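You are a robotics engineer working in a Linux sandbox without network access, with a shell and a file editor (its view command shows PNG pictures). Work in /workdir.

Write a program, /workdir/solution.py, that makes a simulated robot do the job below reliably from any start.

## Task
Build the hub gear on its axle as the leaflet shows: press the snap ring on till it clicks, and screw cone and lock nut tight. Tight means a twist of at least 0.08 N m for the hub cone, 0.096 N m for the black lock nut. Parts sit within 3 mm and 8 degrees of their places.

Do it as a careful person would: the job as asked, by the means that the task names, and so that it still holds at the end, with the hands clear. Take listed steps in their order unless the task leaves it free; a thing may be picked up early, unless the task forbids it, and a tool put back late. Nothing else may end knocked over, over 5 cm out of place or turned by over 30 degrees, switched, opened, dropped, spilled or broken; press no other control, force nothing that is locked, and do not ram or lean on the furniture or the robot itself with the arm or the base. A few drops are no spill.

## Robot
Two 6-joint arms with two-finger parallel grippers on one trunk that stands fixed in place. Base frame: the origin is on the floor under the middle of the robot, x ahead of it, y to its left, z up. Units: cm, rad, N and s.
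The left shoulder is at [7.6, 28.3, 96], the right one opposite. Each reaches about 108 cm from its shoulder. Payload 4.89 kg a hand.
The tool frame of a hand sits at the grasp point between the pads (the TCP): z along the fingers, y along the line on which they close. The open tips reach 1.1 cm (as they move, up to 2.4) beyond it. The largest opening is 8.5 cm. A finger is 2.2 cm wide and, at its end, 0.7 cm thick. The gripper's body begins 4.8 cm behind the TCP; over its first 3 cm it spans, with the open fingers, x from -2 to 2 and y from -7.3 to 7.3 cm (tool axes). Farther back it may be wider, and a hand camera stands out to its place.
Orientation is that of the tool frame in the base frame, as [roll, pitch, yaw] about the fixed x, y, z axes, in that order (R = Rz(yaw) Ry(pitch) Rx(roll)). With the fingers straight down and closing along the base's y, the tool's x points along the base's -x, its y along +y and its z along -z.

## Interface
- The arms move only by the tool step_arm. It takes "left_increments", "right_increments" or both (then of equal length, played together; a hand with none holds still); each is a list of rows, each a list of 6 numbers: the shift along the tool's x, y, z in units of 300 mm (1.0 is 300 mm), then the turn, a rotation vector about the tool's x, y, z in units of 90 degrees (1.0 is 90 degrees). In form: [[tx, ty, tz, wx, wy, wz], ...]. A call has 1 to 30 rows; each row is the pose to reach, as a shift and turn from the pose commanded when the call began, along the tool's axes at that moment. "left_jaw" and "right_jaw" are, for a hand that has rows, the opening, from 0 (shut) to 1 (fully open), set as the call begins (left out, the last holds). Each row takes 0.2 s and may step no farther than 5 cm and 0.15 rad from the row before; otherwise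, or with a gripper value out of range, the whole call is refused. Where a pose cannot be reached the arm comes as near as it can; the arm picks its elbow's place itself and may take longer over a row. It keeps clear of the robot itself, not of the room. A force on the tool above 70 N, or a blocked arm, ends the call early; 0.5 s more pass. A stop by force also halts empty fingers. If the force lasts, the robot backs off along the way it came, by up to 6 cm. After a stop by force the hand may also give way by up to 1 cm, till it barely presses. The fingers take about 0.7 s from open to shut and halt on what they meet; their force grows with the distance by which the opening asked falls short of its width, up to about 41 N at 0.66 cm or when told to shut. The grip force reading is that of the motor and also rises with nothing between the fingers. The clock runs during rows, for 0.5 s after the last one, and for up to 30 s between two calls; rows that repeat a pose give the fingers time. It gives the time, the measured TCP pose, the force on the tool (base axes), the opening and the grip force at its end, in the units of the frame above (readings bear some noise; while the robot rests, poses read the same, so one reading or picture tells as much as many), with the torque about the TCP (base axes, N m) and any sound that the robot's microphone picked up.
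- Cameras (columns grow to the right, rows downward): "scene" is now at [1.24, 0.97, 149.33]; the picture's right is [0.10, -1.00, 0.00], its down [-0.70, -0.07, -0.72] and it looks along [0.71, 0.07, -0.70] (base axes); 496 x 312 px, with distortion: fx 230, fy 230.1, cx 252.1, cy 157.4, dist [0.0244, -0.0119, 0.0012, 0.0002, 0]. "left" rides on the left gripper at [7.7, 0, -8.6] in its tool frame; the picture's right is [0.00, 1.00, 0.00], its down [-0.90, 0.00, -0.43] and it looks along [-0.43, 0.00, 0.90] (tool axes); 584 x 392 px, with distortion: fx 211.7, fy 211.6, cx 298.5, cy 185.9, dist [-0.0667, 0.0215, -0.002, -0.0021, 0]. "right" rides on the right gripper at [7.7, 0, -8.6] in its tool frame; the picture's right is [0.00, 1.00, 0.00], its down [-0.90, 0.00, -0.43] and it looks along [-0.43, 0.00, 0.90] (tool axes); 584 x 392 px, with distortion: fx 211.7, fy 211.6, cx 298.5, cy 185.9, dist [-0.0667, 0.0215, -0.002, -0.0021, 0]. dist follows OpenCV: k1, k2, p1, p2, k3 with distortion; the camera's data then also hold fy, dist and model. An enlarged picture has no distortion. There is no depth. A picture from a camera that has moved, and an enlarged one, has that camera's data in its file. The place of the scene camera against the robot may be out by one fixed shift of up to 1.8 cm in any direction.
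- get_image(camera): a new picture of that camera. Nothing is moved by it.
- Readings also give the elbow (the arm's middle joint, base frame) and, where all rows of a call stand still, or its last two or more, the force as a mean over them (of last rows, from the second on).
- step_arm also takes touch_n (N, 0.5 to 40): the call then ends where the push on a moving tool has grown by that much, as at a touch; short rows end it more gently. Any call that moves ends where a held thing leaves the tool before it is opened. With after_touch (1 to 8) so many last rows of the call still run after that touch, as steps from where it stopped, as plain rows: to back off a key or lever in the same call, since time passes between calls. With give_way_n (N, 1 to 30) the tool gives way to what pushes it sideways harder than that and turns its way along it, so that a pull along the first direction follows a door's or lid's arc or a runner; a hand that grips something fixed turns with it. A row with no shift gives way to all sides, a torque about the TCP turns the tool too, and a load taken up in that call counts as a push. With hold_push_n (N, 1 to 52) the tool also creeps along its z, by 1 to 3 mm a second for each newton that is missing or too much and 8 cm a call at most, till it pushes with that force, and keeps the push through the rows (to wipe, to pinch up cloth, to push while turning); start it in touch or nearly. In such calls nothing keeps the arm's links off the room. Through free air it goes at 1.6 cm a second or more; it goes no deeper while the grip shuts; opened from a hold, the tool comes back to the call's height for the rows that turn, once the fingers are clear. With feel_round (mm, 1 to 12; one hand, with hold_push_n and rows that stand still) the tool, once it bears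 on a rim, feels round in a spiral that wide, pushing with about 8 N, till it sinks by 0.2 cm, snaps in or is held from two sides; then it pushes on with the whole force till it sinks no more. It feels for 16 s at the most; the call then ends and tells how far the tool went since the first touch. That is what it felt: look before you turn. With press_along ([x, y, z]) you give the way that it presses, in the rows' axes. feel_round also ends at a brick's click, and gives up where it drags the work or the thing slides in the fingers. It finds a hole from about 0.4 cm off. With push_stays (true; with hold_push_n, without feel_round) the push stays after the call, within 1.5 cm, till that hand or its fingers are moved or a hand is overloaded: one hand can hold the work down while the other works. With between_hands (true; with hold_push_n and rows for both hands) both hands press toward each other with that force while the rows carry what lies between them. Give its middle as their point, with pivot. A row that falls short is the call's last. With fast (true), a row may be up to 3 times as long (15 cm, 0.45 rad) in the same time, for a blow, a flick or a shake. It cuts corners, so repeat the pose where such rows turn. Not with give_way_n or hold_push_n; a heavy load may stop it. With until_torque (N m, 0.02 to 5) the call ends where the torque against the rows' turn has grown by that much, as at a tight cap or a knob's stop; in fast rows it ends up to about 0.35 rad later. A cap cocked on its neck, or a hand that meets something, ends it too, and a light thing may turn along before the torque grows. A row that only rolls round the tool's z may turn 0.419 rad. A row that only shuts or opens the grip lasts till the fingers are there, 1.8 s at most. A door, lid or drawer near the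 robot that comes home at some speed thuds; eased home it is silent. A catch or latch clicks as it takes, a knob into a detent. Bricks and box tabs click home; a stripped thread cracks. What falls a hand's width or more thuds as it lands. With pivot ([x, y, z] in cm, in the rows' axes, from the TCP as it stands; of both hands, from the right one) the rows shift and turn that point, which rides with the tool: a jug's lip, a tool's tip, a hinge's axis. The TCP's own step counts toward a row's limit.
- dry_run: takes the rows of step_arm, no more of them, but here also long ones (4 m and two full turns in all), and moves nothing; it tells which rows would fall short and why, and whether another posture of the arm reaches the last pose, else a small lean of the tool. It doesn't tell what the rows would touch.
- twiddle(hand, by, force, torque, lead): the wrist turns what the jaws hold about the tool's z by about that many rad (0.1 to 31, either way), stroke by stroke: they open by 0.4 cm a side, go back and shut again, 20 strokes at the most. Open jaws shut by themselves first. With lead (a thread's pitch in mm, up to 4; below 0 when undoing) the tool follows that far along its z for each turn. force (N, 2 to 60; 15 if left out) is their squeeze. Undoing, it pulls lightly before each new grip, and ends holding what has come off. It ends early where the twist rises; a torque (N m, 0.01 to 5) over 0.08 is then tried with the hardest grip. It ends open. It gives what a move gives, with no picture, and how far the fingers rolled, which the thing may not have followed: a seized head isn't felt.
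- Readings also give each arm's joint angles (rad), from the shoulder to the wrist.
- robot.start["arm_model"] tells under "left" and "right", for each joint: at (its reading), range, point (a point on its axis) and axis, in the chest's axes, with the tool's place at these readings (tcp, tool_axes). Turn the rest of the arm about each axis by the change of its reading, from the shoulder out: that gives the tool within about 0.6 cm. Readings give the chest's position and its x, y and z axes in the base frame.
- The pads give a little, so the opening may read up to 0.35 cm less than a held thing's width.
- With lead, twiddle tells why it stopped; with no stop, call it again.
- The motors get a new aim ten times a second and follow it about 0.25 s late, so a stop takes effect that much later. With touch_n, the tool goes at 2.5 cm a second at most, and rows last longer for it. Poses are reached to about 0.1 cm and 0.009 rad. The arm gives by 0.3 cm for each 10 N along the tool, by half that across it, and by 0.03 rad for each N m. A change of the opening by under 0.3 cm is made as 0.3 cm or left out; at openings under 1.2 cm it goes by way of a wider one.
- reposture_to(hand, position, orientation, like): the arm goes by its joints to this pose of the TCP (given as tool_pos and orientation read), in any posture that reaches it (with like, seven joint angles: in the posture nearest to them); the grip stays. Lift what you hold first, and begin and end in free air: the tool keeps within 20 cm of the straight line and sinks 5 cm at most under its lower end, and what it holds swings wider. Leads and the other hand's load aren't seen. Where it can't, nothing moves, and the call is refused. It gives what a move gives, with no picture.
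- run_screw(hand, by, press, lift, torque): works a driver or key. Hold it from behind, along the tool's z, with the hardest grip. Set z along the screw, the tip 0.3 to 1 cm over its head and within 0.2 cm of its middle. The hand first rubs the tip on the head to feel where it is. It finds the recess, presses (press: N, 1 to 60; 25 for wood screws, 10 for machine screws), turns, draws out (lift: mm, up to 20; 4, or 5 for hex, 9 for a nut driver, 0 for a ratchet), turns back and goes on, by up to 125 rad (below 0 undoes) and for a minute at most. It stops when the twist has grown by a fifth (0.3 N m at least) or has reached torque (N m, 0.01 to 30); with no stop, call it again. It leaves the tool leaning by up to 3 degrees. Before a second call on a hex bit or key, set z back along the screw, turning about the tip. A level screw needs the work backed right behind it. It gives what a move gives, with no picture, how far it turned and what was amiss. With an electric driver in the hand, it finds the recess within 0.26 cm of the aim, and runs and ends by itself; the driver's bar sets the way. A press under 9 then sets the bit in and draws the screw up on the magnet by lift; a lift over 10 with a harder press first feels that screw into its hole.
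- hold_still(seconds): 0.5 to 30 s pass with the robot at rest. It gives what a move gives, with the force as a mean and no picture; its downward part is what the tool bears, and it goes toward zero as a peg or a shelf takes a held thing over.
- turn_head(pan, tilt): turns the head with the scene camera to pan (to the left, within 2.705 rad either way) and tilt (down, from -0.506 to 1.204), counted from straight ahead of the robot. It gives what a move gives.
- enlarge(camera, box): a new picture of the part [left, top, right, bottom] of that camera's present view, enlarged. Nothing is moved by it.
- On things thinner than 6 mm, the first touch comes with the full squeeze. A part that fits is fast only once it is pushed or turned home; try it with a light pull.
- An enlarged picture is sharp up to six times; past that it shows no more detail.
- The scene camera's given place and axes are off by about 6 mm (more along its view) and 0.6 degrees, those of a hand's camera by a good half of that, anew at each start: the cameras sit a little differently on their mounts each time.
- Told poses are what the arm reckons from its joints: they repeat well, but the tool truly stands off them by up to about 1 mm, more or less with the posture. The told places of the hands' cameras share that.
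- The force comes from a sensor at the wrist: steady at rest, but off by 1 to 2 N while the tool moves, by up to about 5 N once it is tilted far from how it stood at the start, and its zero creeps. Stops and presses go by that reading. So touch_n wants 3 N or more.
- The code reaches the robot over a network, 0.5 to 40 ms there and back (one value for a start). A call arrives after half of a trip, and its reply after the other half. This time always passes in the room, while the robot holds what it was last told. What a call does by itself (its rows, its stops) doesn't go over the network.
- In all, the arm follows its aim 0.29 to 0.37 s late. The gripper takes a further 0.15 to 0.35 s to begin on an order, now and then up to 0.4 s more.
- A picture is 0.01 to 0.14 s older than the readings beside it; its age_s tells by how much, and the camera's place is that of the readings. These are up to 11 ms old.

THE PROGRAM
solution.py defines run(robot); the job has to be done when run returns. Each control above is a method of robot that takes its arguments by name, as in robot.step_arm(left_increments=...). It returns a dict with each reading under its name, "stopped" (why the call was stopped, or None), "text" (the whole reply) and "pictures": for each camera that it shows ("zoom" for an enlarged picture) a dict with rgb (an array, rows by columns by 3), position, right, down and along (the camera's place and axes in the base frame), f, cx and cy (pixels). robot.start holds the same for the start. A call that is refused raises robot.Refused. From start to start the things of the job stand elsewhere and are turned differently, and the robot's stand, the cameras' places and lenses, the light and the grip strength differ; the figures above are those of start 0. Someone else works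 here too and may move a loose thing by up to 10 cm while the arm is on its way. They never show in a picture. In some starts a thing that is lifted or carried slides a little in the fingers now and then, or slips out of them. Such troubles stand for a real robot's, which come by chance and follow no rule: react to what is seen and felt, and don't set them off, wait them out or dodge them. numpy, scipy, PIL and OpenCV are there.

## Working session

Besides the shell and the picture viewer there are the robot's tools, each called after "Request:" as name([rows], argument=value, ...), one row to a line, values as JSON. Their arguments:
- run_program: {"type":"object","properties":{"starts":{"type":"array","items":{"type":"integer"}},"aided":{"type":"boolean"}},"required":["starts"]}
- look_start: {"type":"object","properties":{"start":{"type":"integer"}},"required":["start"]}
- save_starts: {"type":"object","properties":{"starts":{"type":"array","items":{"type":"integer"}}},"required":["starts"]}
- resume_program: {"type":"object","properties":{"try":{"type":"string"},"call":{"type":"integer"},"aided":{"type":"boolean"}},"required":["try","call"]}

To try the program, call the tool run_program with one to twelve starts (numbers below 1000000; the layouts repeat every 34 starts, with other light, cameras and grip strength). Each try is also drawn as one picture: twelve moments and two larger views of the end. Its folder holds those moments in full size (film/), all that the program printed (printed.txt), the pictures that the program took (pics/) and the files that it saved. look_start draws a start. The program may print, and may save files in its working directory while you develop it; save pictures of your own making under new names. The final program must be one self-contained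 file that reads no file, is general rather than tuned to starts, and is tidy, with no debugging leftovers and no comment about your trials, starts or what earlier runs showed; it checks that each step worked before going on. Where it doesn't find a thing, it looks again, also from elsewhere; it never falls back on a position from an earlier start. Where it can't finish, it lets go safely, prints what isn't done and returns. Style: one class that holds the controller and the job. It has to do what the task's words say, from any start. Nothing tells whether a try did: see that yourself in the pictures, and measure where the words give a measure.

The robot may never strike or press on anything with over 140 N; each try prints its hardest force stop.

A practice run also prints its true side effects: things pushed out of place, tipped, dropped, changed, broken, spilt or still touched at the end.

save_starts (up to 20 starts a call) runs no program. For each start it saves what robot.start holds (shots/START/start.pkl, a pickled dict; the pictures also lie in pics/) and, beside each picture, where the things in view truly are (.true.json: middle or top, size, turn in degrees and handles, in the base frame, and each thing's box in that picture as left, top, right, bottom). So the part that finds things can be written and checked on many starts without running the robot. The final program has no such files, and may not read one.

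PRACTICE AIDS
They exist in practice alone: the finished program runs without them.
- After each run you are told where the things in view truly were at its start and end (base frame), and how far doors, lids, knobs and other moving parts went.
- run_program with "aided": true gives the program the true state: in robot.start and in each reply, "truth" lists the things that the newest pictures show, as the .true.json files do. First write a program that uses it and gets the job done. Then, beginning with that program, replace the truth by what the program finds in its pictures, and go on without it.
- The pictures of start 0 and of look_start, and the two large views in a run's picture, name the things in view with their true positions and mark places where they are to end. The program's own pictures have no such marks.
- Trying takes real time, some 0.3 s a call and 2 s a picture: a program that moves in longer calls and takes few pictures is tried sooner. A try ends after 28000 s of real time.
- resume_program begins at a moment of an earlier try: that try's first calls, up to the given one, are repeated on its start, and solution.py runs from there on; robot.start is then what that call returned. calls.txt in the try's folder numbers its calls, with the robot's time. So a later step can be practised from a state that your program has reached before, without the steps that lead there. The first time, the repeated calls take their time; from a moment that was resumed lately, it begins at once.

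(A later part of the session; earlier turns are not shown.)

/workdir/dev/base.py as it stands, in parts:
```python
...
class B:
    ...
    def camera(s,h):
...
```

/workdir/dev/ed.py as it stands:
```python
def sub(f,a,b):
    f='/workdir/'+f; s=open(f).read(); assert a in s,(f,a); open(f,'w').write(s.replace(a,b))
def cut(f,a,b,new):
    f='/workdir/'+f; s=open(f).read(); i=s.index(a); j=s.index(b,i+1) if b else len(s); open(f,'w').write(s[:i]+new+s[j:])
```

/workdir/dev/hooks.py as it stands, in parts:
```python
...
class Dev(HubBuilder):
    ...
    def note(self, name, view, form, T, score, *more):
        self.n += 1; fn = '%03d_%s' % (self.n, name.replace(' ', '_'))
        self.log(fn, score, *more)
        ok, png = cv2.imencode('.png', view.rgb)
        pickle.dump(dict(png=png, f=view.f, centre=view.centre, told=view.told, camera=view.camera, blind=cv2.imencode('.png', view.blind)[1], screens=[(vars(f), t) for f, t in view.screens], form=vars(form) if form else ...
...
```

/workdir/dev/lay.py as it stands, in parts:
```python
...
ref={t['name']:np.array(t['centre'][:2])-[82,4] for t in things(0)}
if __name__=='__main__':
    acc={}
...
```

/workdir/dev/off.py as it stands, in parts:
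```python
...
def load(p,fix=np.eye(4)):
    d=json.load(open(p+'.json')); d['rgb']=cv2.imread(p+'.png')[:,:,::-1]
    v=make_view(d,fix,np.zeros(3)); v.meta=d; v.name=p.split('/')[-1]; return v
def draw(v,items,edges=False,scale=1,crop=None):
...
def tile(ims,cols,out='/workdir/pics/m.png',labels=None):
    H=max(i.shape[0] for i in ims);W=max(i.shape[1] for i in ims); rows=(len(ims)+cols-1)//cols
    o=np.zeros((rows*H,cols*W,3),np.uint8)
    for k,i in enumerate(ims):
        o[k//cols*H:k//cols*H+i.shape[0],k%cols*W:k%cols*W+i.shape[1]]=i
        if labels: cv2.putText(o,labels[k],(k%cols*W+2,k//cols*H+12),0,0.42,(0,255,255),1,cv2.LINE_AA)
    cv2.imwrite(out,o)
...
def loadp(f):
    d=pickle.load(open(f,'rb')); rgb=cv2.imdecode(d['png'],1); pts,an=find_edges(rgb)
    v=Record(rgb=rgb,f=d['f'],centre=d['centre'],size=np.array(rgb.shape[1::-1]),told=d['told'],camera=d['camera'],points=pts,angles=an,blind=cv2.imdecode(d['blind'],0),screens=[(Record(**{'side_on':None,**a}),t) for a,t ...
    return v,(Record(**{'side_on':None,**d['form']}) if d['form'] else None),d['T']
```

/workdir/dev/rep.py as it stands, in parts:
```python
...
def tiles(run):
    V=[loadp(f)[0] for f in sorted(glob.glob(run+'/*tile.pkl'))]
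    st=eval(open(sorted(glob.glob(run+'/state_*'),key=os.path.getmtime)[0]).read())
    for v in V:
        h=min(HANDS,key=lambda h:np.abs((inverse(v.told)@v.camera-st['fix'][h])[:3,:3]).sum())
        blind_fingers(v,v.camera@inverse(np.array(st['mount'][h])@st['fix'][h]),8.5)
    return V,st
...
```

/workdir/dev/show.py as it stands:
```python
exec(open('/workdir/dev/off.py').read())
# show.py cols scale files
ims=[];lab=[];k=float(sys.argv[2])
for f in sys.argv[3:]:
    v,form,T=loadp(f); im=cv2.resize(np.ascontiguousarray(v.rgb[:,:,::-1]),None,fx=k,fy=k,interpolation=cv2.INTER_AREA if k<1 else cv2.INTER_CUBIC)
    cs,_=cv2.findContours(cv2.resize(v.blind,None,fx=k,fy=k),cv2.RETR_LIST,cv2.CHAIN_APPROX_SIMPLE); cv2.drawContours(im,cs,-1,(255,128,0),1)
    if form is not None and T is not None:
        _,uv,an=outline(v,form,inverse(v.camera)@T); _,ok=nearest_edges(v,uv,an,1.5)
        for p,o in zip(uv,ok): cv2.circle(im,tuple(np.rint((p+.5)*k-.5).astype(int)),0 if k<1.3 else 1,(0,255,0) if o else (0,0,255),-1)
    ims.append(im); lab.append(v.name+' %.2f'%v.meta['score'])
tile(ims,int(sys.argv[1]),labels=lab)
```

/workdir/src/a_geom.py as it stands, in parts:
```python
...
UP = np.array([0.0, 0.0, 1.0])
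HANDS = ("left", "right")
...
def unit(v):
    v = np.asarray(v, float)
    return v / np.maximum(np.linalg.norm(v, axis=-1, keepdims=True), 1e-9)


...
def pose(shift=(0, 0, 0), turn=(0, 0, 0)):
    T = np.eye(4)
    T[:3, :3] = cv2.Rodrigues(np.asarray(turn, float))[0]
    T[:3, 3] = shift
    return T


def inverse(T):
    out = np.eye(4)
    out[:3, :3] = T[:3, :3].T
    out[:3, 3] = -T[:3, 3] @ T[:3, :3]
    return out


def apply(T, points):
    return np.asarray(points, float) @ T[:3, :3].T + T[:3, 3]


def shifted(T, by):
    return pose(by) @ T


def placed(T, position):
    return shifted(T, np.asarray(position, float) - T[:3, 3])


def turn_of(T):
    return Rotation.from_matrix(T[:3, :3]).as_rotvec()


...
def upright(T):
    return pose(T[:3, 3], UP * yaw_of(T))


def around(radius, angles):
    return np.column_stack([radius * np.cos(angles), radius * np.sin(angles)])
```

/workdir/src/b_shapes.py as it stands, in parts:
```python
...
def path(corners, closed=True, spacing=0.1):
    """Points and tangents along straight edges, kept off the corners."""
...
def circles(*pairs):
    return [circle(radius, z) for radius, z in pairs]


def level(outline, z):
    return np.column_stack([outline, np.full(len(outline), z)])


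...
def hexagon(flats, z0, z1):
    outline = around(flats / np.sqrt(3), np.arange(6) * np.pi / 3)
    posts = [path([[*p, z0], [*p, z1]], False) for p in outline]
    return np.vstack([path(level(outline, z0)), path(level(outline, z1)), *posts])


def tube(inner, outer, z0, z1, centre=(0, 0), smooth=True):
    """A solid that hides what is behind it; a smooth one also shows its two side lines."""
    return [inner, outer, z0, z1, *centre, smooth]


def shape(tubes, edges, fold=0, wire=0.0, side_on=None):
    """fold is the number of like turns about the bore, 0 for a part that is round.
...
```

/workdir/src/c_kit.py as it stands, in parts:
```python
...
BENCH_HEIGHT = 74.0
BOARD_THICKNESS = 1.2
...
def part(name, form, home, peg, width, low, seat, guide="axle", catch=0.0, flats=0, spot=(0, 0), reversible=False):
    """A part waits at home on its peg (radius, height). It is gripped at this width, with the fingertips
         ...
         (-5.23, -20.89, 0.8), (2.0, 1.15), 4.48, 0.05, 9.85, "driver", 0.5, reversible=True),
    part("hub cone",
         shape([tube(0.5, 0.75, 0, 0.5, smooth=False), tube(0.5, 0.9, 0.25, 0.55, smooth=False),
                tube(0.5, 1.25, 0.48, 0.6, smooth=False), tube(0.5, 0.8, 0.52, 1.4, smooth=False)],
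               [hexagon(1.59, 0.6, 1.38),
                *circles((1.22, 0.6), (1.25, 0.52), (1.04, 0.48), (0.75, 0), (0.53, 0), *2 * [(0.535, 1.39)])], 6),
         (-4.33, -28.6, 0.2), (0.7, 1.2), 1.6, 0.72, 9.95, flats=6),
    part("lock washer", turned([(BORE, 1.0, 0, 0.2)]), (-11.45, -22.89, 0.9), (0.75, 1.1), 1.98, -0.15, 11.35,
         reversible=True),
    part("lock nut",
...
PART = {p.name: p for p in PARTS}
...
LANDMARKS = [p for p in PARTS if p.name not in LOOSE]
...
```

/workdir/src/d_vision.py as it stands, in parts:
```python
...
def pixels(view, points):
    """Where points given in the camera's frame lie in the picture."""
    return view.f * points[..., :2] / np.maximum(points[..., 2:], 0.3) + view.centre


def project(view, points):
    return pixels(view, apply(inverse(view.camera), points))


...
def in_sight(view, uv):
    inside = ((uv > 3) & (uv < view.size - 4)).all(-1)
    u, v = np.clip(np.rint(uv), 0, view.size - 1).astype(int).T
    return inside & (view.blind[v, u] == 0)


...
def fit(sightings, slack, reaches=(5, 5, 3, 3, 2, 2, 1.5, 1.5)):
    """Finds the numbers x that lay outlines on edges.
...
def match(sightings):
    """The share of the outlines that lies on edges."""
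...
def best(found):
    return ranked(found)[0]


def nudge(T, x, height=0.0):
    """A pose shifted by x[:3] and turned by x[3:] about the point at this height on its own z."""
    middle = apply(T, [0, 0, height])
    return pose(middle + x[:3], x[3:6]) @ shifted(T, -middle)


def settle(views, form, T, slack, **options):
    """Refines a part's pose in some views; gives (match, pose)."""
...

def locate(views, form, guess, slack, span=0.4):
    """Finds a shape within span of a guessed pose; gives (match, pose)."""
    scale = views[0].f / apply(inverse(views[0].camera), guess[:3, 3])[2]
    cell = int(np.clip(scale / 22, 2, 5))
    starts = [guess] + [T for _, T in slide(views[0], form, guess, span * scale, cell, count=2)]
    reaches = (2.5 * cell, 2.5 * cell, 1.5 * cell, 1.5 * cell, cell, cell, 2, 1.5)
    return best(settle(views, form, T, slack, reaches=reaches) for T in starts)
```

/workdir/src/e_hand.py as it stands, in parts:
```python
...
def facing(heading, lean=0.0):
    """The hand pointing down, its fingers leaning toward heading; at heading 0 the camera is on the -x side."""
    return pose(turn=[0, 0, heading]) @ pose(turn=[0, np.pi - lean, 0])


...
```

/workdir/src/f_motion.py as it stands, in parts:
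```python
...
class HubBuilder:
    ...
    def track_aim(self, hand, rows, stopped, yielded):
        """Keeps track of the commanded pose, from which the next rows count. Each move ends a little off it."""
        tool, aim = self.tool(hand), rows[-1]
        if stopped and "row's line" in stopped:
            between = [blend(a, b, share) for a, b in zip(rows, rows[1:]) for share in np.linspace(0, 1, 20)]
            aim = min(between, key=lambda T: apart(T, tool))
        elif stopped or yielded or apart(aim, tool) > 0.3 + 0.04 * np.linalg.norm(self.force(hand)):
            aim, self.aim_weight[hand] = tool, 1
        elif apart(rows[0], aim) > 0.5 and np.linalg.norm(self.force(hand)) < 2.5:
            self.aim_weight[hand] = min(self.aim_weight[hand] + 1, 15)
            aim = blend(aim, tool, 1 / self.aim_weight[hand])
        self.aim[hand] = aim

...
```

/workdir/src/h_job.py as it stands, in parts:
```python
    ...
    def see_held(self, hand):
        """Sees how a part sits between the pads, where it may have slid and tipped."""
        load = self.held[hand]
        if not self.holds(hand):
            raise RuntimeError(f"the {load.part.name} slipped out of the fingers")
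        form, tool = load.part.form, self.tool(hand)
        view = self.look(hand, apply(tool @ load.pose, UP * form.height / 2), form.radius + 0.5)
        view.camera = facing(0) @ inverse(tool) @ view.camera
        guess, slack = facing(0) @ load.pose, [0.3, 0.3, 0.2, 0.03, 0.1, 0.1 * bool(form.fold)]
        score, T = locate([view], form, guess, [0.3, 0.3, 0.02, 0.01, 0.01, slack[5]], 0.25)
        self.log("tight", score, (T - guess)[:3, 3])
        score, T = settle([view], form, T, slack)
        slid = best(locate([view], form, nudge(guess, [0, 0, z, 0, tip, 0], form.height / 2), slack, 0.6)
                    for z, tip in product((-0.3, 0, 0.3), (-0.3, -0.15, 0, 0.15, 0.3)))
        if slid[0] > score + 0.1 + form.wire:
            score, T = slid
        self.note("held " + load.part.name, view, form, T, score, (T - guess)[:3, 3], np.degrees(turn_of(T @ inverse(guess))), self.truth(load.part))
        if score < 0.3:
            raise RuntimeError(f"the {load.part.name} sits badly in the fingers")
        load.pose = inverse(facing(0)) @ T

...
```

```bash
cd /workdir && grep -h calibrated runs/015_*/log.txt runs/016_*/log.txt | cut -c1-200; ls -d runs/015_* runs/016_*; grep -h "PLAN hub cone" runs/015_*/log.txt runs/016_*/log.txt | cut -c1-60
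```

```text
[37 58s 44r] calibrated right [ 0.004  0.077 -0.246  0.002 -0.003 -0.004 -0.133 -0.089  0.274  0.003] 32 0.431 1.217
[69 114s 90r] calibrated left [ 0.415  0.14  -0.46  -0.009 -0.003 -0.003  0.064 -0.131  0.016 -0.001] 49 0.384 1.496
[37 59s 48r] calibrated right [-0.508  0.189 -0.467 -0.006  0.005 -0.     0.093 -0.413  0.573 -0.002] 32 0.482 1.448
[69 115s 88r] calibrated left [-0.259  0.108 -0.503 -0.006 -0.01  -0.    -0.015 -0.108  0.015 -0.002] 51 0.398 1.077
[37 55s 45r] calibrated right [-0.123  0.279 -0.072 -0.002 -0.001  0.005  0.417 -0.134  0.209 -0.005] 33 0.416 1.299
[69 112s 84r] calibrated left [ 0.185 -0.431  1.136  0.003  0.004 -0.003  0.023 -0.07   0.083 -0.001] 38 0.563 2.203
[38 76s 58r] calibrated right [-0.041 -0.334  0.754 -0.001  0.004  0.003  0.266  0.13  -0.758 -0.003] 31 0.447 1.283
[70 132s 103r] calibrated left [-0.126  0.022  0.019  0.003  0.009  0.001  0.056  0.036  0.055  0.   ] 47 0.337 0.969
[37 56s 47r] calibrated right [-0.198  0.063  0.106  0.004 -0.006  0.005  0.078 -0.379 -0.079 -0.006] 32 0.487 1.312
[69 111s 87r] calibrated left [-0.107  0.021  0.344 -0.003 -0.003 -0.002  0.094 -0.144 -0.01  -0.003] 47 0.37 0.985
[37 59s 49r] calibrated right [-0.061  0.02   0.062  0.001 -0.    -0.002 -0.037 -0.067 -0.018  0.003] 32 0.501 2.328
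[69 116s 91r] calibrated left [ 0.006 -0.115 -0.271 -0.008 -0.    -0.005  0.054  0.071  0.035 -0.001] 49 0.337 0.848
[37 60s 49r] calibrated right [-0.122 -0.052  0.378  0.002  0.001  0.008  0.178 -0.088 -0.365 -0.007] 31 0.276 0.75
[69 119s 94r] calibrated left [-0.138 -0.261  0.091 -0.005 -0.008 -0.011  0.007 -0.092  0.009 -0.002] 49 0.319 0.886
[37 58s 44r] calibrated right [-0.309 -0.148  0.465  0.001  0.004  0.007  0.141 -0.193 -0.463 -0.007] 33 0.413 1.133
[69 113s 91r] calibrated left [-0.124  0.146  0.627 -0.004 -0.002  0.006 -0.    -0.036 -0.022 -0.   ] 48 0.406 1.41
[37 59s 47r] calibrated right [-0.244  0.063  0.738 -0.002  0.005  0.001  0.352 -0.081 -0.628  0.002] 30 0.491 1.407
[69 115s 90r] calibrated left [-0.24   0.02   0.567  0.003  0.    -0.     0.01  -0.038  0.085 -0.001] 49 0.468 1.381
[37 58s 47r] calibrated right [ 0.464  0.756 -0.072 -0.002  0.004  0.004  0.738  0.637  0.439 -0.002] 30 0.386 1.12
[69 115s 86r] calibrated left [-0.163 -0.001  0.22  -0.005  0.005 -0.     0.058 -0.074 -0.025 -0.001] 49 0.444 1.27
[37 58s 53r] calibrated right [-0.321  0.208 -0.379 -0.004  0.001  0.004  0.234 -0.302  0.496 -0.004] 32 0.467 1.671
[69 115s 97r] calibrated left [-0.154 -0.321  0.694 -0.007  0.     0.002  0.093  0.004  0.039  0.001] 48 0.355 1.147
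[38 77s 61r] calibrated right [-0.051 -0.325  0.734 -0.     0.004  0.003  0.246  0.113 -0.724 -0.003] 31 0.445 1.249
[70 133s 105r] calibrated left [-0.138  0.036  0.021  0.003  0.01   0.002  0.058  0.033  0.048 -0.001] 47 0.333 0.801
[37 58s 53r] calibrated right [-0.316 -0.163  0.42   0.     0.004  0.008  0.148 -0.209 -0.405 -0.007] 33 0.366 1.175
[69 114s 95r] calibrated left [-0.111  0.154  0.643 -0.003 -0.003  0.006  0.001 -0.033 -0.063  0.   ] 48 0.335 1.349
[37 74s 56r] calibrated right [ 0.104  0.492  0.08  -0.002  0.002  0.002  0.56   0.184  0.268 -0.003] 30 0.471 2.525
[69 129s 102r] calibrated left [ 0.287 -0.128 -0.424 -0.005  0.     0.     0.06  -0.021  0.078 -0.001] 48 0.337 0.845
[37 58s 53r] calibrated right [-0.33  -0.028 -1.219 -0.002  0.006 -0.003 -0.612 -0.07   1.165  0.008] 31 0.493 1.694
[69 113s 93r] calibrated left [-0.053 -0.239 -0.567 -0.011 -0.003 -0.001  0.013  0.022  0.067  0.001] 51 0.318 1.345
runs/015_start10
runs/015_start12
runs/015_start13
runs/015_start14
runs/015_start15
runs/015_start16
runs/015_start17
runs/015_start18
runs/015_start19
runs/015_start5
runs/016_start11
runs/016_start14
runs/016_start18
runs/016_start6
runs/016_start8
[77 161s 206r] PLAN hub cone right 1.773 lean 16.0 drop 0 ga
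[139 256s 279r] PLAN hub cone right 4.224 lean 55.0 drop 0 g
[78 156s 182r] PLAN hub cone right 2.609 lean 23.0 drop 0 ga
[78 175s 213r] PLAN hub cone right 3.107 lean 37.0 drop 0 ga
[77 157s 210r] PLAN hub cone left 0.4 lean 0.0 drop 0 gap 0.
[78 166s 219r] PLAN hub cone right 6.115 lean 30.0 drop 0 ga
[77 162s 209r] PLAN hub cone right 0.102 lean 0.0 drop 0 gap
[77 159s 205r] PLAN hub cone right 0.112 lean 0.0 drop 0 gap
[78 162s 202r] PLAN hub cone right 2.107 lean 16.0 drop 0 ga
[77 167s 192r] PLAN hub cone right 1.582 lean 0.0 drop 0 gap
[78 182s 191r] PLAN hub cone left 3.287 lean 37.0 drop 0 gap
[77 166s 186r] PLAN hub cone right 0.512 lean 0.0 drop 0 gap
[141 300s 272r] PLAN hub cone left 1.365 lean 5.0 drop 0 gap
[77 162s 178r] PLAN hub cone right 3.164 lean 37.0 drop 0 ga
```

```bash
cd /workdir && cat > dev/cal.py <<'E'
exec(open('/workdir/dev/rep.py').read())
for run in sys.argv[1:]:
    V,st=tiles(run); B=np.array(st['board'])
    for hand in HANDS:
        views=[v for v in V if min(HANDS,key=lambda h:np.abs((inverse(v.told)@v.camera-st['fix'][h])[:3,:3]).sum())==hand]
        seen=[]
        for view in views:
            for p in LANDMARKS:
                top = UP * p.form.height
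                if in_sight(view, project(view, apply(B @ p.home, [top])))[0]:
                    score, T = locate([view], p.form, B @ p.home, [0.3, 0.3, 0.05, 0, 0, 0], .4)
                    if score > 0.45: seen.append((view, apply(p.home, top), project(view, apply(T, top))))
        out=[]
        for fs in (1e-5,.05):
            board=lambda x:nudge(B, [*x[6:9], 0, 0, x[9]])
            def misses(x):
                rows = [(pixels(view, apply(inverse(view.camera @ pose(x[:3], x[3:6])) @ board(x), point))-view.centre)*(1+x[10])+view.centre - uv for view, point, uv in seen]
                return np.r_[np.ravel(rows), x[:3] / 1.2, x[3:6] / 0.016,(board(x)[2, 3] - BENCH_HEIGHT - BOARD_THICKNESS) / 0.15,x[10]/fs]
            r=least_squares(misses,np.zeros(11),loss='soft_l1'); out.append((r.x[:3],round(r.x[8],2),round(r.x[10],4),round(r.fun.std(),2)))
        sd=np.sqrt(np.diag(np.linalg.inv(r.jac.T@r.jac)))*r.fun.std()
        print(run,hand,len(seen),out[0][3],*out[1],'sd',sd[[0,1,2,8,10]],flush=True)
E
python3 dev/cal.py runs/016_start6 runs/016_start18 runs/015_start15 runs/015_start17 runs/016_start8 runs/016_start11
```

```text
runs/016_start6 left 50 0.36 [-0.002  0.018 -0.056] 0.01 0.0026 0.36 sd [0.01  0.016 0.034 0.013 0.002]
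runs/016_start6 right 30 0.39 [ 0.001 -0.019 -0.003] -0.02 0.0006 0.39 sd [0.016 0.021 0.046 0.019 0.002]
runs/016_start18 left 45 0.31 [ 0.001 -0.013  0.01 ] -0.0 -0.0002 0.31 sd [0.009 0.014 0.027 0.008 0.002]
runs/016_start18 right 33 0.53 [-0.011 -0.008  0.071] -0.03 -0.0019 0.53 sd [0.02  0.025 0.075 0.02  0.004]
runs/015_start15 left 45 0.37 [ 0.004 -0.017  0.039] 0.0 -0.0022 0.37 sd [0.011 0.017 0.034 0.01  0.002]
runs/015_start15 right 31 0.47 [ 0.022 -0.008  0.055] -0.01 -0.0024 0.46 sd [0.019 0.023 0.061 0.021 0.003]
runs/015_start17 left 48 0.31 [ 0.009 -0.013  0.05 ] 0.0 -0.0029 0.3 sd [0.008 0.013 0.031 0.009 0.002]
runs/015_start17 right 31 0.28 [-0.004 -0.001  0.043] -0.02 -0.0012 0.28 sd [0.011 0.013 0.035 0.013 0.002]
runs/016_start8 left 52 0.29 [ 0.003 -0.006  0.009] 0.0 -0.0006 0.29 sd [0.008 0.011 0.026 0.008 0.001]
runs/016_start8 right 30 0.41 [ 0.005 -0.007  0.023] -0.01 -0.0015 0.41 sd [0.016 0.019 0.052 0.014 0.003]
runs/016_start11 left 45 0.33 [-0.001 -0.006  0.017] 0.0 -0.0004 0.33 sd [0.01  0.015 0.029 0.009 0.002]
runs/016_start11 right 32 0.6 [-0.014  0.013 -0.047] -0.01 0.0036 0.6 sd [0.024 0.031 0.095 0.025 0.005]
```

```bash
cd /workdir && cat > dev/held.py <<'E'
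exec(open('/workdir/dev/rep.py').read())
def cases(pat):
    for log in sorted(glob.glob(pat+'/log.txt')):
        last=None
        for l in open(log):
            m=re.match(r'\[.*?\] (\d+_held_\S+) \S+ \[(.*?)\] \[(.*?)\](.*)',l)
            if ' grip ' in l: last=None
            if not m: continue
            v,form,T=loadp(os.path.dirname(log)+'/'+m[1]+'.pkl'); name=m[1][9:].replace('_',' ')
            d=np.array(m[2].split(),float); r=np.radians(np.array(m[3].split(),float))
            if last is None: last=placed(inverse(pose(turn=r))@T,T[:3,3]-d)
            yield log.split('/')[1],m[1],PART[name],v,last,m[4]
if __name__=='__main__':
  for run,n,p,view,guess,tr in cases(sys.argv[1]):
    form=p.form; yaw=0.1*bool(form.fold)
    a=locate([view],form,guess,[0.3,0.3,0.3,0,0,yaw],0.4)
    a2=locate([view],form,guess,[0.005,0.3,0.01,0,0,yaw],0.4)
    b=best(locate([view], form, nudge(guess, [0, 0, z, 0, tip, 0], form.height / 2), [0.3, 0.3, 0.2, 0.03, 0.1,yaw], 0.6) for z, tip in product((-0.3, 0, 0.3), (-0.3, -0.15, 0, 0.15, 0.3)))
    def fixd(T):
        mid=apply(T,UP*form.height/2); ray=unit(mid-view.camera[:3,3]); off=mid-apply(guess,UP*form.height/2)
        w=ray/np.array([.06,.06,.12])**2
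        return (shifted(T,-ray*(w@off)/(w@ray+(p.width/.7)**2))-guess)[:3,3]
    print(run[:3]+run[9:],n[:3],n[9:15],'%.2f'%a[0],(a[1]-guess)[:3,3].round(2),fixd(a[1]).round(2),'| %.2f'%b[0],fixd(b[1]).round(2),np.degrees(turn_of(b[1]@inverse(guess)))[:2].round(0),tr[-9:],flush=True)
E
python3 dev/held.py 'runs/01[56]_*' | sed 's/  */ /g'
```

```text
01510 037 hub_co 0.56 [ 0.08 0. -0.13] [-0. 0. -0.02] | 0.77 [ 0.02 0.01 -0.01] [ 0. -2.] 
01510 038 hub_co 0.51 [-0. 0.03 -0.07] [-0.02 0.03 -0.05] | 0.75 [ 0.01 0.02 -0.05] [-0. -2.] 
01510 051 lock_w 0.85 [-0.05 -0.01 0.03] [-0.01 -0.01 -0.03] | 0.85 [-0.01 -0.01 -0.03] [-0. -0.] -0 tilt 0
01510 052 lock_w 0.87 [-0.03 0.01 0.02] [-0.01 0.01 -0.01] | 0.87 [-0.01 0.01 -0.01] [ 0. -0.] 22 tilt 0
01510 057 lock_n 0.91 [-0.04 0.02 -0.01] [-0.01 0.02 -0.04] | 0.90 [-0.01 0.02 -0.04] [-0. -0.] 
01510 058 lock_n 0.88 [-0.02 0.03 0.03] [0. 0.03 0. ] | 0.88 [0. 0.03 0. ] [-0. -0.] 
01512 043 hub_co 0.71 [ 0.05 0.09 -0.08] [-0. 0.08 -0.01] | 0.68 [-0. 0.09 -0. ] [ 1. -0.] 
01512 044 hub_co 0.84 [-0.01 0.05 -0.16] [-0.04 0.05 -0.11] | 0.85 [-0.03 0.05 -0.11] [ 0. -1.] 
01513 037 hub_co 0.69 [ 0.07 0.04 -0.03] [0.02 0.04 0.04] | 0.76 [0.03 0.04 0.07] [ 0. -1.] 
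01513 038 hub_co 0.80 [ 0.07 0.03 -0.04] [0.02 0.03 0.04] | 0.80 [0.02 0.03 0.04] [-0. 0.] 
01513 051 lock_w 0.84 [ 0. -0.03 -0.01] [-0. -0.03 -0. ] | 0.85 [-0. -0.03 -0.01] [-0. -0.] 0 tilt 0
01513 052 lock_w 0.81 [ 0. -0.04 0.05] [ 0.01 -0.04 0.04] | 0.82 [ 0. -0.04 0.04] [-0. 1.] 22 tilt 0
01513 057 lock_n 0.67 [ 0. -0.07 0.01] [ 0. -0.07 0.01] | 0.69 [ 0.01 -0.06 0.01] [ 0. -1.] 
01513 058 lock_n 0.88 [ 0.01 -0.07 -0. ] [ 0. -0.07 0.01] | 0.89 [ 0.01 -0.07 0.01] [-0. -1.] 
01514 037 hub_co 0.77 [-0.01 -0. 0.03] [ 0. -0. 0.01] | 0.79 [-0. -0. 0.01] [-0. 1.] 
01514 038 hub_co 0.77 [-0.08 0. 0.17] [0.01 0. 0.06] | 0.79 [0.02 0.01 0.06] [-0. -0.] 
01514 046 lock_w 0.83 [-0.02 -0.03 -0.03] [-0.01 -0.03 -0.03] | 0.83 [-0.02 -0.03 -0.03] [-0. 1.] -1 tilt 0
01514 047 lock_w 0.77 [-0.02 -0.03 -0. ] [-0.01 -0.03 -0.02] | 0.78 [-0. -0.03 -0.02] [-0. -1.] 22 tilt 0
01515 037 hub_co 0.66 [ 0.2 0. -0.35] [-0.01 0. -0.06] | 0.76 [ 0.03 -0. -0.04] [-0. -3.] 
01515 038 hub_co 0.52 [ 0.12 0. -0.25] [-0.01 0. -0.05] | 0.66 [ 0.04 -0. -0.03] [-0. -3.] 
01515 042 hub_co 0.64 [ 0.19 -0.01 -0.34] [-0.01 -0.01 -0.05] | 0.70 [ 0.04 -0.01 -0.03] [-1. -3.] 
01515 054 lock_w 0.86 [-0.01 0.03 -0.01] [-0. 0.03 -0.01] | 0.88 [-0.01 0.03 -0.01] [0. 1.] -0 tilt 0
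01515 055 lock_w 0.88 [-0.01 0.01 -0. ] [-0.01 0.01 -0.01] | 0.88 [-0. 0.01 -0.02] [-0. -0.] 22 tilt 0
01515 060 lock_n 0.69 [ 0.06 0.01 -0.03] [0.01 0.01 0.03] | 0.74 [0.02 0.01 0.04] [ 0. -0.] 
01515 061 lock_n 0.78 [ 0.04 -0. -0.03] [ 0.01 -0. 0.02] | 0.80 [ 0. -0. 0.02] [0. 1.] 
01516 037 hub_co 0.46 [ 0.23 -0.01 -0.38] [ 0.01 -0.01 -0.01] | 0.52 [-0.05 0.01 -0.02] [1. 2.] 
01516 038 hub_co 0.41 [ 0.2 0.01 -0.31] [0.01 0.01 0. ] | 0.57 [-0.05 0.03 -0.01] [0. 3.] 
01516 052 lock_w 0.81 [ 0.05 -0.01 0.01] [ 0.02 -0.01 0.05] | 0.82 [ 0.02 -0.01 0.04] [-0. -1.] 0 tilt 0
01516 053 lock_w 0.83 [0.06 0. 0.01] [0.02 0. 0.06] | 0.84 [0.03 0. 0.05] [-0. -1.] 23 tilt 0
01516 058 lock_n 0.81 [ 0.05 0.06 -0.03] [0.01 0.06 0.02] | 0.83 [0.01 0.06 0.02] [ 0. -0.] 
01516 059 lock_n 0.85 [ 0.09 0.08 -0.04] [0.02 0.08 0.06] | 0.88 [0.03 0.08 0.06] [ 0. -1.] 
01517 037 hub_co 0.71 [ 0.24 0.01 -0.3 ] [0.02 0.01 0.01] | 0.74 [0.06 0.01 0.03] [-0. -3.] 
01517 038 hub_co 0.48 [ 0.19 0.05 -0.25] [0.01 0.05 0. ] | 0.65 [0.06 0.01 0.03] [ 0. -3.] 
01517 052 lock_w 0.84 [-0.01 0.03 0.02] [0. 0.03 0.01] | 0.86 [-0. 0.03 0.01] [0. 1.] 0 tilt 0
01517 053 lock_w 0.84 [-0.05 0.03 0.05] [-0.01 0.03 -0.01] | 0.87 [-0.01 0.03 -0.01] [0. 1.] 22 tilt 0
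01517 058 lock_n 0.70 [ 0.02 -0.02 0.03] [ 0.01 -0.02 0.04] | 0.74 [ 0.01 -0.01 0.04] [-0. 1.] 
01517 059 lock_n 0.82 [ 0.07 -0.02 -0.01] [ 0.02 -0.02 0.06] | 0.85 [ 0.02 -0.02 0.06] [-0. 0.] 
01519 037 hub_co 0.65 [ 0.15 -0.03 -0.27] [-0.01 -0.03 -0.05] | 0.68 [ 0.07 -0.02 -0.01] [ 0. -5.] 
01519 038 hub_co 0.49 [ 0.05 -0.03 -0.31] [-0.05 -0.03 -0.16] | 0.64 [-0.01 -0.02 -0.12] [-1. -2.] 
01519 042 hub_co 0.54 [-0.09 -0.03 -0.15] [-0.07 -0.03 -0.19] | 0.67 [-0. -0.02 -0.15] [ 0. -3.] 
01519 047 hub_co 0.54 [-0.05 -0.04 -0.2 ] [-0.06 -0.04 -0.18] | 0.69 [ 0. -0.04 -0.13] [-0. -3.] 
0155 037 hub_co 0.64 [ 0.02 -0. -0.04] [-0. -0. -0.01] | 0.74 [ 0.03 -0.01 0. ] [-0. -3.] 
0155 038 hub_co 0.57 [ 0.09 -0.02 -0.07] [ 0.01 -0.02 0.03] | 0.82 [ 0.05 -0.02 0.04] [ 1. -3.] 
0155 046 lock_w 0.85 [-0.02 0.04 0.07] [0.01 0.04 0.04] | 0.87 [0.02 0.04 0.03] [-0. -1.] -0 tilt 0
0155 047 lock_w 0.86 [ 0.02 -0.01 0.05] [ 0.02 -0.01 0.05] | 0.86 [ 0.02 -0.01 0.04] [-0. -1.] 22 tilt 0
01611 037 hub_co 0.62 [ 0.18 0.04 -0.21] [0.02 0.04 0.04] | 0.81 [0.09 0.03 0.07] [ 0. -5.] 
01611 038 hub_co 0.51 [ 0.14 0.01 -0.18] [0.01 0. 0.02] | 0.73 [0.1 0.01 0.06] [-0. -5.] 
01611 045 lock_w 0.82 [-0. -0.01 0.05] [ 0.01 -0. 0.03] | 0.83 [ 0.01 -0.01 0.04] [-0. 1.] 0 tilt 0
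01611 046 lock_w 0.83 [ 0.02 -0.03 -0.01] [ 0. -0.03 0.01] | 0.84 [ 0.01 -0.02 0. ] [ 0. -1.] 22 tilt 0
01611 051 lock_n 0.68 [ 0.04 -0.03 -0.02] [ 0.01 -0.03 0.02] | 0.71 [ 0.02 -0.02 0.02] [-0. -1.] 
01611 052 lock_n 0.80 [ 0.04 -0.04 -0.01] [ 0.01 -0.04 0.03] | 0.82 [ 0.02 -0.03 0.03] [ 0. -1.] 
01614 037 hub_co 0.68 [ 0.03 -0.05 0.01] [ 0.01 -0.05 0.03] | 0.67 [ 0.01 -0.05 0.03] [-0. 0.] 
01614 038 hub_co 0.78 [-0.08 0.02 0.15] [0.01 0.02 0.04] | 0.78 [0. 0.02 0.03] [0. 0.] 
01614 045 lock_w 0.85 [-0.01 -0.05 0. ] [-0. -0.05 -0.01] | 0.85 [-0.01 -0.05 -0.01] [0. 0.] 0 tilt 0
01614 046 lock_w 0.81 [-0. -0.02 -0.03] [-0.01 -0.02 -0.02] | 0.83 [-0. -0.02 -0.02] [ 0. -1.] -1 tilt 0
01614 051 lock_n 0.87 [ 0.06 -0.04 -0.01] [ 0.02 -0.04 0.05] | 0.89 [ 0.02 -0.03 0.05] [ 0. -1.] 
01614 052 lock_n 0.85 [ 0.07 -0.01 -0.06] [ 0.01 -0.01 0.02] | 0.84 [ 0.01 -0.01 0.02] [0. 0.] 
01618 037 hub_co 0.63 [-0.04 -0.04 -0. ] [-0.01 -0.04 -0.04] | 0.73 [-0.05 -0.05 -0.06] [-0. 2.] 
01618 038 hub_co 0.58 [ 0.12 -0.08 -0.15] [ 0.01 -0.09 0. ] | 0.69 [ 0.07 -0.06 0.03] [-0. -4.] 
01618 045 lock_w 0.87 [0.02 0.08 0.01] [0.01 0.08 0.03] | 0.89 [0.01 0.08 0.03] [0. 1.] -0 tilt 0
01618 046 lock_w 0.87 [-0.01 0.07 0.01] [-0. 0.07 0. ] | 0.88 [-0. 0.07 0. ] [0. 0.] 23 tilt 0
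01618 051 lock_n 0.78 [0. 0.05 0.01] [0. 0.05 0.01] | 0.85 [0.01 0.05 0.01] [-0. -0.] 
01618 052 lock_n 0.80 [ 0.02 0.03 -0.14] [-0.02 0.03 -0.08] | 0.87 [-0.03 0.03 -0.08] [1. 1.] 
0166 043 hub_co 0.57 [ 0.01 -0. -0.01] [ 0. -0. 0.] | 0.73 [ 0.08 -0.01 0.04] [ 1. -4.] 
0166 044 hub_co 0.63 [-0.02 -0.01 0.03] [-0. -0.01 -0. ] | 0.76 [ 0.07 -0.01 0.05] [-0. -4.] 
0166 048 hub_co 0.64 [-0.02 -0.01 0.04] [ 0. -0.01 0.01] | 0.80 [ 0.08 -0.02 0.06] [-0. -4.] 
0166 053 hub_co 0.65 [-0.06 -0.01 0.04] [-0.01 -0.01 -0.03] | 0.76 [ 0.08 -0.02 0.03] [-0. -5.] 
0168 037 hub_co 0.80 [-0.03 -0.01 0.08] [ 0.01 -0.01 0.03] | 0.84 [ 0.02 -0.01 0.04] [ 0. -1.] 
0168 038 hub_co 0.75 [ 0.15 -0.03 0.07] [ 0.06 -0.03 0.18] | 0.83 [ 0.07 -0.03 0.19] [ 0. -1.] 
0168 045 lock_w 0.82 [-0.02 -0.04 -0.01] [-0.01 -0.04 -0.03] | 0.82 [-0. -0.04 -0.03] [ 0. -1.] 0 tilt 0
0168 046 lock_w 0.81 [-0.02 -0.03 -0.02] [-0.01 -0.03 -0.03] | 0.80 [-0.01 -0.03 -0.03] [ 0. -0.] 22 tilt 0
0168 051 lock_n 0.60 [ 0.02 -0.04 -0.03] [ 0. -0.04 -0. ] | 0.66 [ 0. -0.03 -0. ] [ 0. -0.] 
0168 052 lock_n 0.78 [ 0.03 -0.02 -0.02] [ 0.01 -0.02 0.01] | 0.84 [ 0.01 -0.02 0.02] [ 0. -1.] 
```

```bash
cd /workdir && cat > dev/t.py <<'E'
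__name__='x'
exec(open('/workdir/dev/held.py').read())
ims=[];lab=[]
for run,n,p,view,guess,tr in cases('runs/01[56]_*'):
    if 'cone' in n and run[-2:] in ('t6','11','17','t5','14','15') and n[:3] in ('038','044'):
        a=locate([view],p.form,guess,[0.003,0.3,0.006,0,0,.1],0.1)
        ims.append(draw(view,[(p.form,a[1])],crop=450)); lab.append(run+' %.2f %s'%(a[0],(a[1]-guess)[:3,3]))
tile(ims[:6],3,labels=lab)
E
python3 dev/t.py
```

```text
(no output)
```

View /workdir/pics/m.png

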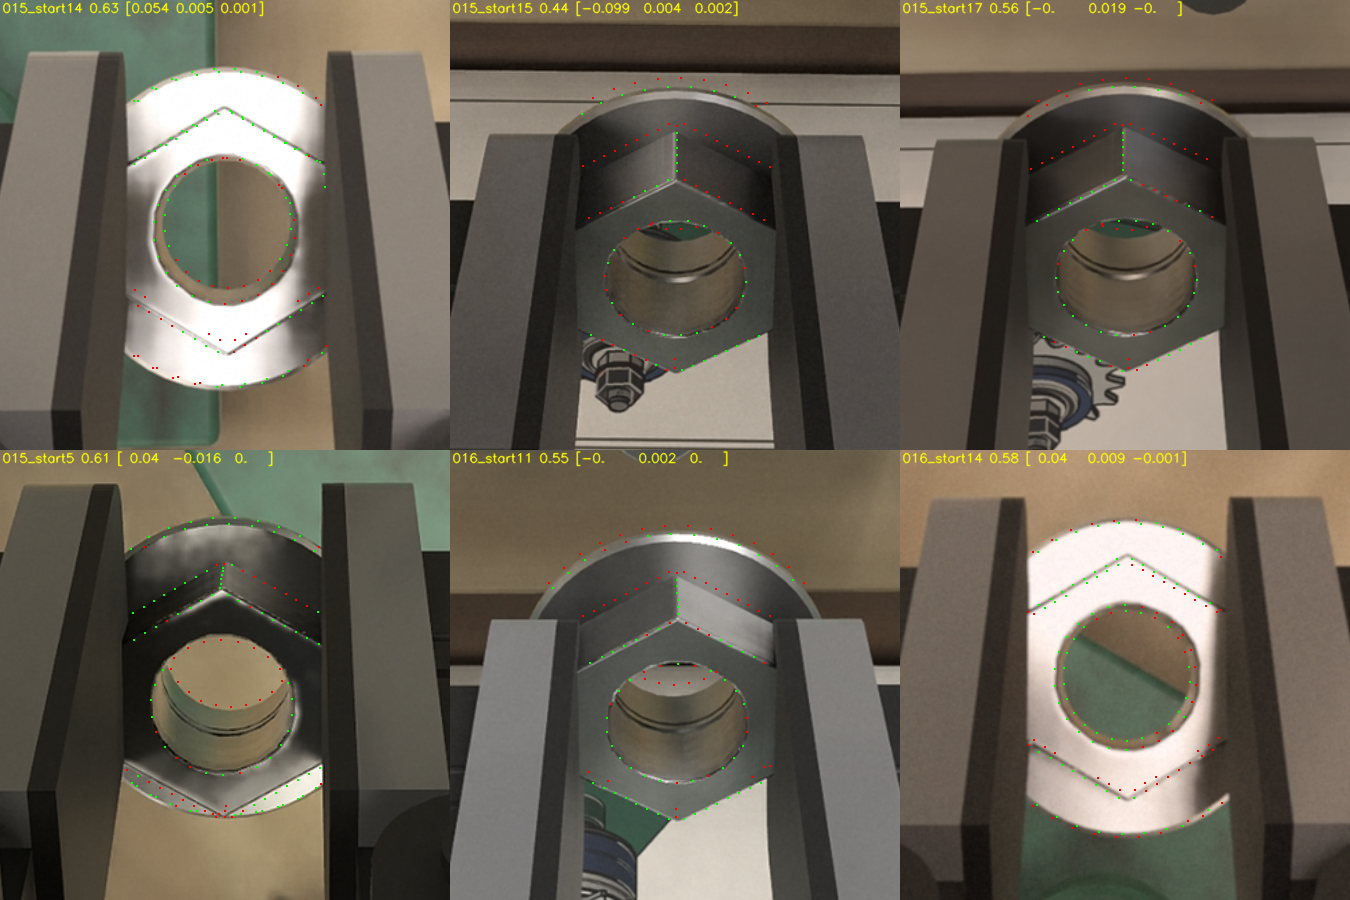

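```bash
cd /workdir && cat > dev/t.py <<'E'
__name__='x'
exec(open('/workdir/dev/held.py').read())
p=PART['hub cone']; obs=[]
for run,n,q,view,guess,tr in cases('runs/01[56]_*'):
    if 'cone' in n and n[:3] in ('037','038','043','044') and run[-2:] not in ('t8','12','19','16'):
        obs.append((view,locate([view],p.form,guess,[0.3,0.3,0.002,0,0,.1],0.1)[1]))
for f in sorted(glob.glob('runs/016_*/*after_hub_cone.pkl'))[::2]+sorted(glob.glob('runs/015_*/*after_hub_cone.pkl'))[1::4]:
    v,_,T=loadp(f); obs.append((v,locate([v],p.form,upright(T),[0.3,0.3,0.002,0,0,.1],0.1)[1]))
print(len(obs))
hexa=lambda r,z:path(level(around(r*2/np.sqrt(3),np.arange(6)*np.pi/3),z))
G=[[hexa,.795,1.38],[hexa,.795,.63],[circle,1.2,.62],[circle,1.25,.56],[circle,.535,1.39],[circle,.56,.03]]
tub=p.form.tubes.copy(); tub[:,0]=.56
for it in range(3):
    forms=[shape(tub,[g(r,z)]) for g,r,z in G]
    whole=shape(tub,[g(r,z) for g,r,z in G])
    obs=[(v,settle([v],whole,T,[.3,.3,.002,0,0,.1],reaches=(6,4,3,2))[1]) for v,T in obs]
    for k,(g,r,z) in enumerate(G):
        def S(x): return [(v,forms[k],inverse(v.camera)@T@pose([0,0,x[1]])@np.diag([1+x[0]/r,1+x[0]/r,1,1])) for v,T in obs]
        x=fit(S,[.1,.1*(k not in (0,))+1e-4],reaches=(6,4,3,2,2)); G[k][1]+=x[0]; G[k][2]+=x[1]
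        print(k,np.round(G[k][1:],3),'%.2f'%match(S(x)),end=' | ')
    print()
E
python3 dev/t.py
```

```text
36
0 [0.792 1.38 ] 0.74 | 1 [0.802 0.676] 0.55 | 2 [1.209 0.645] 0.78 | 3 [1.247 0.562] 0.75 | 4 [0.543 1.368] 0.73 | 5 [0.537 0.11 ] 0.54 | 
0 [0.791 1.38 ] 0.74 | 1 [0.803 0.684] 0.57 | 2 [1.209 0.656] 0.82 | 3 [1.247 0.559] 0.77 | 4 [0.545 1.359] 0.82 | 5 [0.527 0.139] 0.68 | 
0 [0.79 1.38] 0.74 | 1 [0.804 0.691] 0.58 | 2 [1.209 0.661] 0.82 | 3 [1.246 0.562] 0.77 | 4 [0.545 1.356] 0.83 | 5 [0.526 0.142] 0.69 | 
```

```bash
cd /workdir && grep -h "find_hub_cone" runs/01[56]_*/log.txt | awk 'NR%3==1' | cut -c16-100; python3 - <<'E'
exec(open('/workdir/dev/ed.py').read())
cut('src/c_kit.py','    part("hub cone",','    part("lock washer"','''    part("hub cone",
         shape([tube(0.52, 0.75, 0.1, 0.5, smooth=False), tube(0.52, 0.9, 0.25, 0.6, smooth=False),
                tube(0.52, 1.25, 0.5, 0.69, smooth=False), tube(0.52, 0.8, 0.6, 1.4, smooth=False),
                tube(0.65, 0.75, 0, 0.2, smooth=False)],
               [hexagon(1.59, 0.69, 1.38),
                *circles((1.21, 0.66), (1.25, 0.56), (1.04, 0.5), (0.75, 0), (0.526, 0.14), *2 * [(0.545, 1.36)])], 6),
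         (-4.33, -28.6, 0.2), (0.7, 1.2), 1.6, 0.8, 9.95, flats=6),
''')
E
python3 dev/held.py 'runs/01[56]_*' | grep hub_co| sed 's/  */ /g'
```

```text
033_find_hub_cone 0.693 [ -2.34  -27.2     0.023] 0.0
033_find_hub_cone 0.162 [-15.413 -39.285  -0.209] 103.896
036_find_hub_cone 0.38 [ -9.817 -32.485  -0.303] 65.64
 039_find_hub_cone 0.446 [ -9.825 -32.493  -0.292] 64.575
033_find_hub_cone 0.709 [ 12.182 -30.484  -1.212] 0.0
033_find_hub_cone 0.535 [-14.004 -27.517  -0.549] 54.563
033_find_hub_cone 0.658 [-10.915 -18.285   0.003] 0.0
033_find_hub_cone 0.638 [  8.31  -28.201  -0.947] 26.767
033_find_hub_cone 0.623 [ -7.561 -32.274  -0.003] 0.0
033_find_hub_cone 0.16 [ -2.857 -31.809   1.105] 90.052
036_find_hub_cone 0.135 [-13.765 -41.488   0.759] 96.133
 039_find_hub_cone 0.142 [-13.761 -46.539   0.727] 96.327
 042_find_hub_cone 0.138 [-13.745 -44.246   0.722] 95.988
 045_find_hub_cone 0.112 [-17.57  -40.846  -0.109] 99.235
 048_find_hub_cone 0.11 [-11.375 -45.577   0.89 ] 104.396
 051_find_hub_cone 0.127 [ 1.503 25.44   1.369] 90.554
033_find_hub_cone 0.684 [  0.038 -31.094   0.001] 0.0
033_find_hub_cone 0.707 [ 11.766 -27.623  -1.213] 0.0
033_find_hub_cone 0.569 [-14.181 -11.672  -0.752] 43.71
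033_find_hub_cone 0.525 [-13.991 -27.489  -0.521] 56.011
033_find_hub_cone 0.614 [-14.383  -6.983  -0.939] 27.199
 039_find_hub_cone 0.551 [-14.42  -30.781  -0.894] 26.15
033_find_hub_cone 0.393 [ -2.218 -32.464  -0.315] 67.168
01510 037 hub_co 0.68 [ 0.05 0.01 -0.1 ] [-0.01 0.01 -0.03] | 0.68 [-0.01 0.01 -0.03] [-0. 0.] 
01510 038 hub_co 0.76 [ 0.03 0.02 -0.13] [-0.02 0.02 -0.07] | 0.75 [-0.02 0.02 -0.07] [ 0. -0.] 
01512 043 hub_co 0.57 [ 0.05 0.08 -0.06] [0. 0.08 0.01] | 0.72 [0.03 0.09 0.06] [ 1. -4.] 
01512 044 hub_co 0.66 [ 0.01 0.04 -0.16] [-0.03 0.04 -0.09] | 0.91 [-0.02 0.05 -0.06] [ 1. -2.] 
01513 037 hub_co 0.82 [ 0.07 0.04 -0.04] [0.02 0.04 0.04] | 0.82 [0.01 0.04 0.04] [-0. 1.] 
01513 038 hub_co 0.72 [ 0.05 0.04 -0.03] [0.01 0.04 0.02] | 0.83 [0.01 0.03 0.02] [-1. -0.] 
01514 037 hub_co 0.74 [-0.02 -0.01 0.05] [ 0. -0.01 0.02] | 0.79 [ 0.01 -0. 0.02] [ 0. -1.] 
01514 038 hub_co 0.81 [-0.01 0. 0.08] [0.02 0. 0.05] | 0.80 [0.02 0. 0.06] [-1. -1.] 
01515 037 hub_co 0.83 [ 0.02 0. -0.14] [-0.02 0. -0.08] | 0.85 [-0.03 0. -0.08] [-0. 0.] 
01515 038 hub_co 0.74 [ 0.05 0. -0.15] [-0.02 0. -0.06] | 0.78 [-0.03 0. -0.06] [0. 1.] 
01515 042 hub_co 0.78 [ 0.01 -0. -0.1 ] [-0.02 -0. -0.06] | 0.82 [-0.03 -0.01 -0.06] [-0. 1.] 
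01516 037 hub_co 0.57 [ 0.15 -0.01 -0.22] [ 0.01 -0.01 0. ] | 0.74 [-0.04 0.01 0.01] [1. 3.] 
01516 038 hub_co 0.63 [ 0.08 0.01 -0.08] [0.02 0.01 0.03] | 0.74 [-0.03 0.03 0.01] [1. 3.] 
01517 037 hub_co 0.71 [ 0.07 0.03 -0.09] [0. 0.03 0. ] | 0.79 [-0.04 0.02 -0.02] [0. 2.] 
01517 038 hub_co 0.77 [ 0.07 0.01 -0.1 ] [ 0. 0.01 -0. ] | 0.76 [-0.04 0.01 -0.01] [-1. 3.] 
01519 037 hub_co 0.74 [ 0.02 -0.04 -0.13] [-0.02 -0.04 -0.06] | 0.75 [-0.04 -0.03 -0.07] [0. 1.] 
01519 038 hub_co 0.71 [ 0.03 -0.01 -0.26] [-0.05 -0.02 -0.14] | 0.76 [-0.04 -0. -0.14] [ 1. -0.] 
01519 042 hub_co 0.82 [ 0.02 -0.01 -0.3 ] [-0.06 -0.01 -0.18] | 0.81 [-0.07 -0. -0.19] [0. 1.] 
01519 047 hub_co 0.76 [ 0.02 -0.03 -0.28] [-0.06 -0.04 -0.17] | 0.80 [-0.08 -0.02 -0.18] [1. 1.] 
0155 037 hub_co 0.76 [-0. 0. -0.03] [-0.01 0. -0.02] | 0.78 [-0. 0. -0.02] [ 0. -0.] 
0155 038 hub_co 0.79 [ 0.03 -0.01 -0. ] [ 0.01 -0.01 0.02] | 0.80 [ 0. -0.01 0.02] [-0. 0.] 
01611 037 hub_co 0.84 [ 0.04 0.03 -0.02] [0.01 0.03 0.03] | 0.87 [0.02 0.04 0.03] [ 0. -0.] 
01611 038 hub_co 0.78 [ 0.06 0.01 -0.06] [0.01 0.01 0.02] | 0.82 [ 0.02 -0.01 0.02] [-0. -1.] 
01614 037 hub_co 0.72 [ 0.01 -0.05 0.04] [ 0.01 -0.05 0.04] | 0.70 [ 0.01 -0.05 0.04] [-0. 0.] 
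01614 038 hub_co 0.80 [-0.05 0.02 0.1 ] [0.01 0.02 0.03] | 0.82 [0.01 0.02 0.03] [-0. 0.] 
01618 037 hub_co 0.85 [-0. -0.05 -0.04] [-0.01 -0.05 -0.03] | 0.91 [-0.01 -0.06 -0.03] [-0. -0.] 
01618 038 hub_co 0.78 [-0. -0.05 0.01] [ 0. -0.05 0.01] | 0.79 [-0. -0.05 0. ] [-0. 0.] 
0166 043 hub_co 0.82 [ 0.06 -0.01 -0.06] [ 0. -0.01 0.01] | 0.85 [ 0.02 -0. 0.02] [ 0. -1.] 
0166 044 hub_co 0.82 [ 0.06 -0.01 -0.07] [ 0. -0.01 0.01] | 0.84 [ 0.02 -0.01 0.02] [-0. -1.] 
0166 048 hub_co 0.81 [ 0.06 -0.01 -0.05] [ 0.01 -0.01 0.02] | 0.85 [ 0.03 -0.01 0.03] [-0. -1.] 
0166 053 hub_co 0.74 [ 0.02 -0.01 -0.06] [-0.01 -0.01 -0.02] | 0.86 [ 0.02 -0.02 -0.01] [-0. -2.] 
0168 037 hub_co 0.77 [ 0.02 -0.01 0.01] [ 0.01 -0.01 0.03] | 0.79 [ 0.02 -0.01 0.04] [ 0. -1.] 
0168 038 hub_co 0.84 [ 0.18 -0.03 0.04] [ 0.07 -0.03 0.18] | 0.88 [ 0.08 -0.03 0.19] [ 0. -1.] 
```

```bash
cd /workdir && python3 - <<'E'
exec(open('/workdir/dev/ed.py').read())
sub('src/f_motion.py','''if stopped and "row's line" in stopped:''','''if stopped and "row's line" in stopped and not yielded:''')
cut('src/h_job.py','''        guess, slack = facing(0) @ load.pose''','''        self.note("held "''','''        guess, slack = facing(0) @ load.pose, [0.3, 0.3, 0.2, 0.03, 0.1, 0.1 * bool(form.fold)]
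        score, T = locate([view], form, guess, [0.3, 0.3, 0.02, 0, 0, slack[5]], 0.25)
        if not form.wire:
            score, T = settle([view], form, T, slack)
        slid = best(locate([view], form, nudge(guess, [0, 0, z, 0, tip, 0], form.height / 2), slack, 0.6)
                    for z, tip in product((-0.3, 0, 0.3), (-0.3, -0.15, 0, 0.15, 0.3)))
        if slid[0] > score + 0.1 + form.wire:
            score, T = slid
        T = kept_in_range(view, form, T, guess)
''')
sub('src/d_vision.py','''def locate(views''','''def kept_in_range(view, form, T, guess):
    """One view tells the distance of a small part poorly: moves its pose along the ray toward the guess."""
    middle = apply(T, UP * form.height / 2)
    ray = unit(middle - view.camera[:3, 3])
    weights, trust = ray / np.square([0.08, 0.08, 0.12]), (form.radius / (0.14 + 3 * form.wire)) ** 2
    return shifted(T, ray * (weights @ (apply(guess, UP * form.height / 2) - middle)) / (weights @ ray + trust))


def locate(views''')
E
python3 dev/show.py 3 0.8 runs/016_start6/03[3-8]*.pkl
```

```text
(no output)
```

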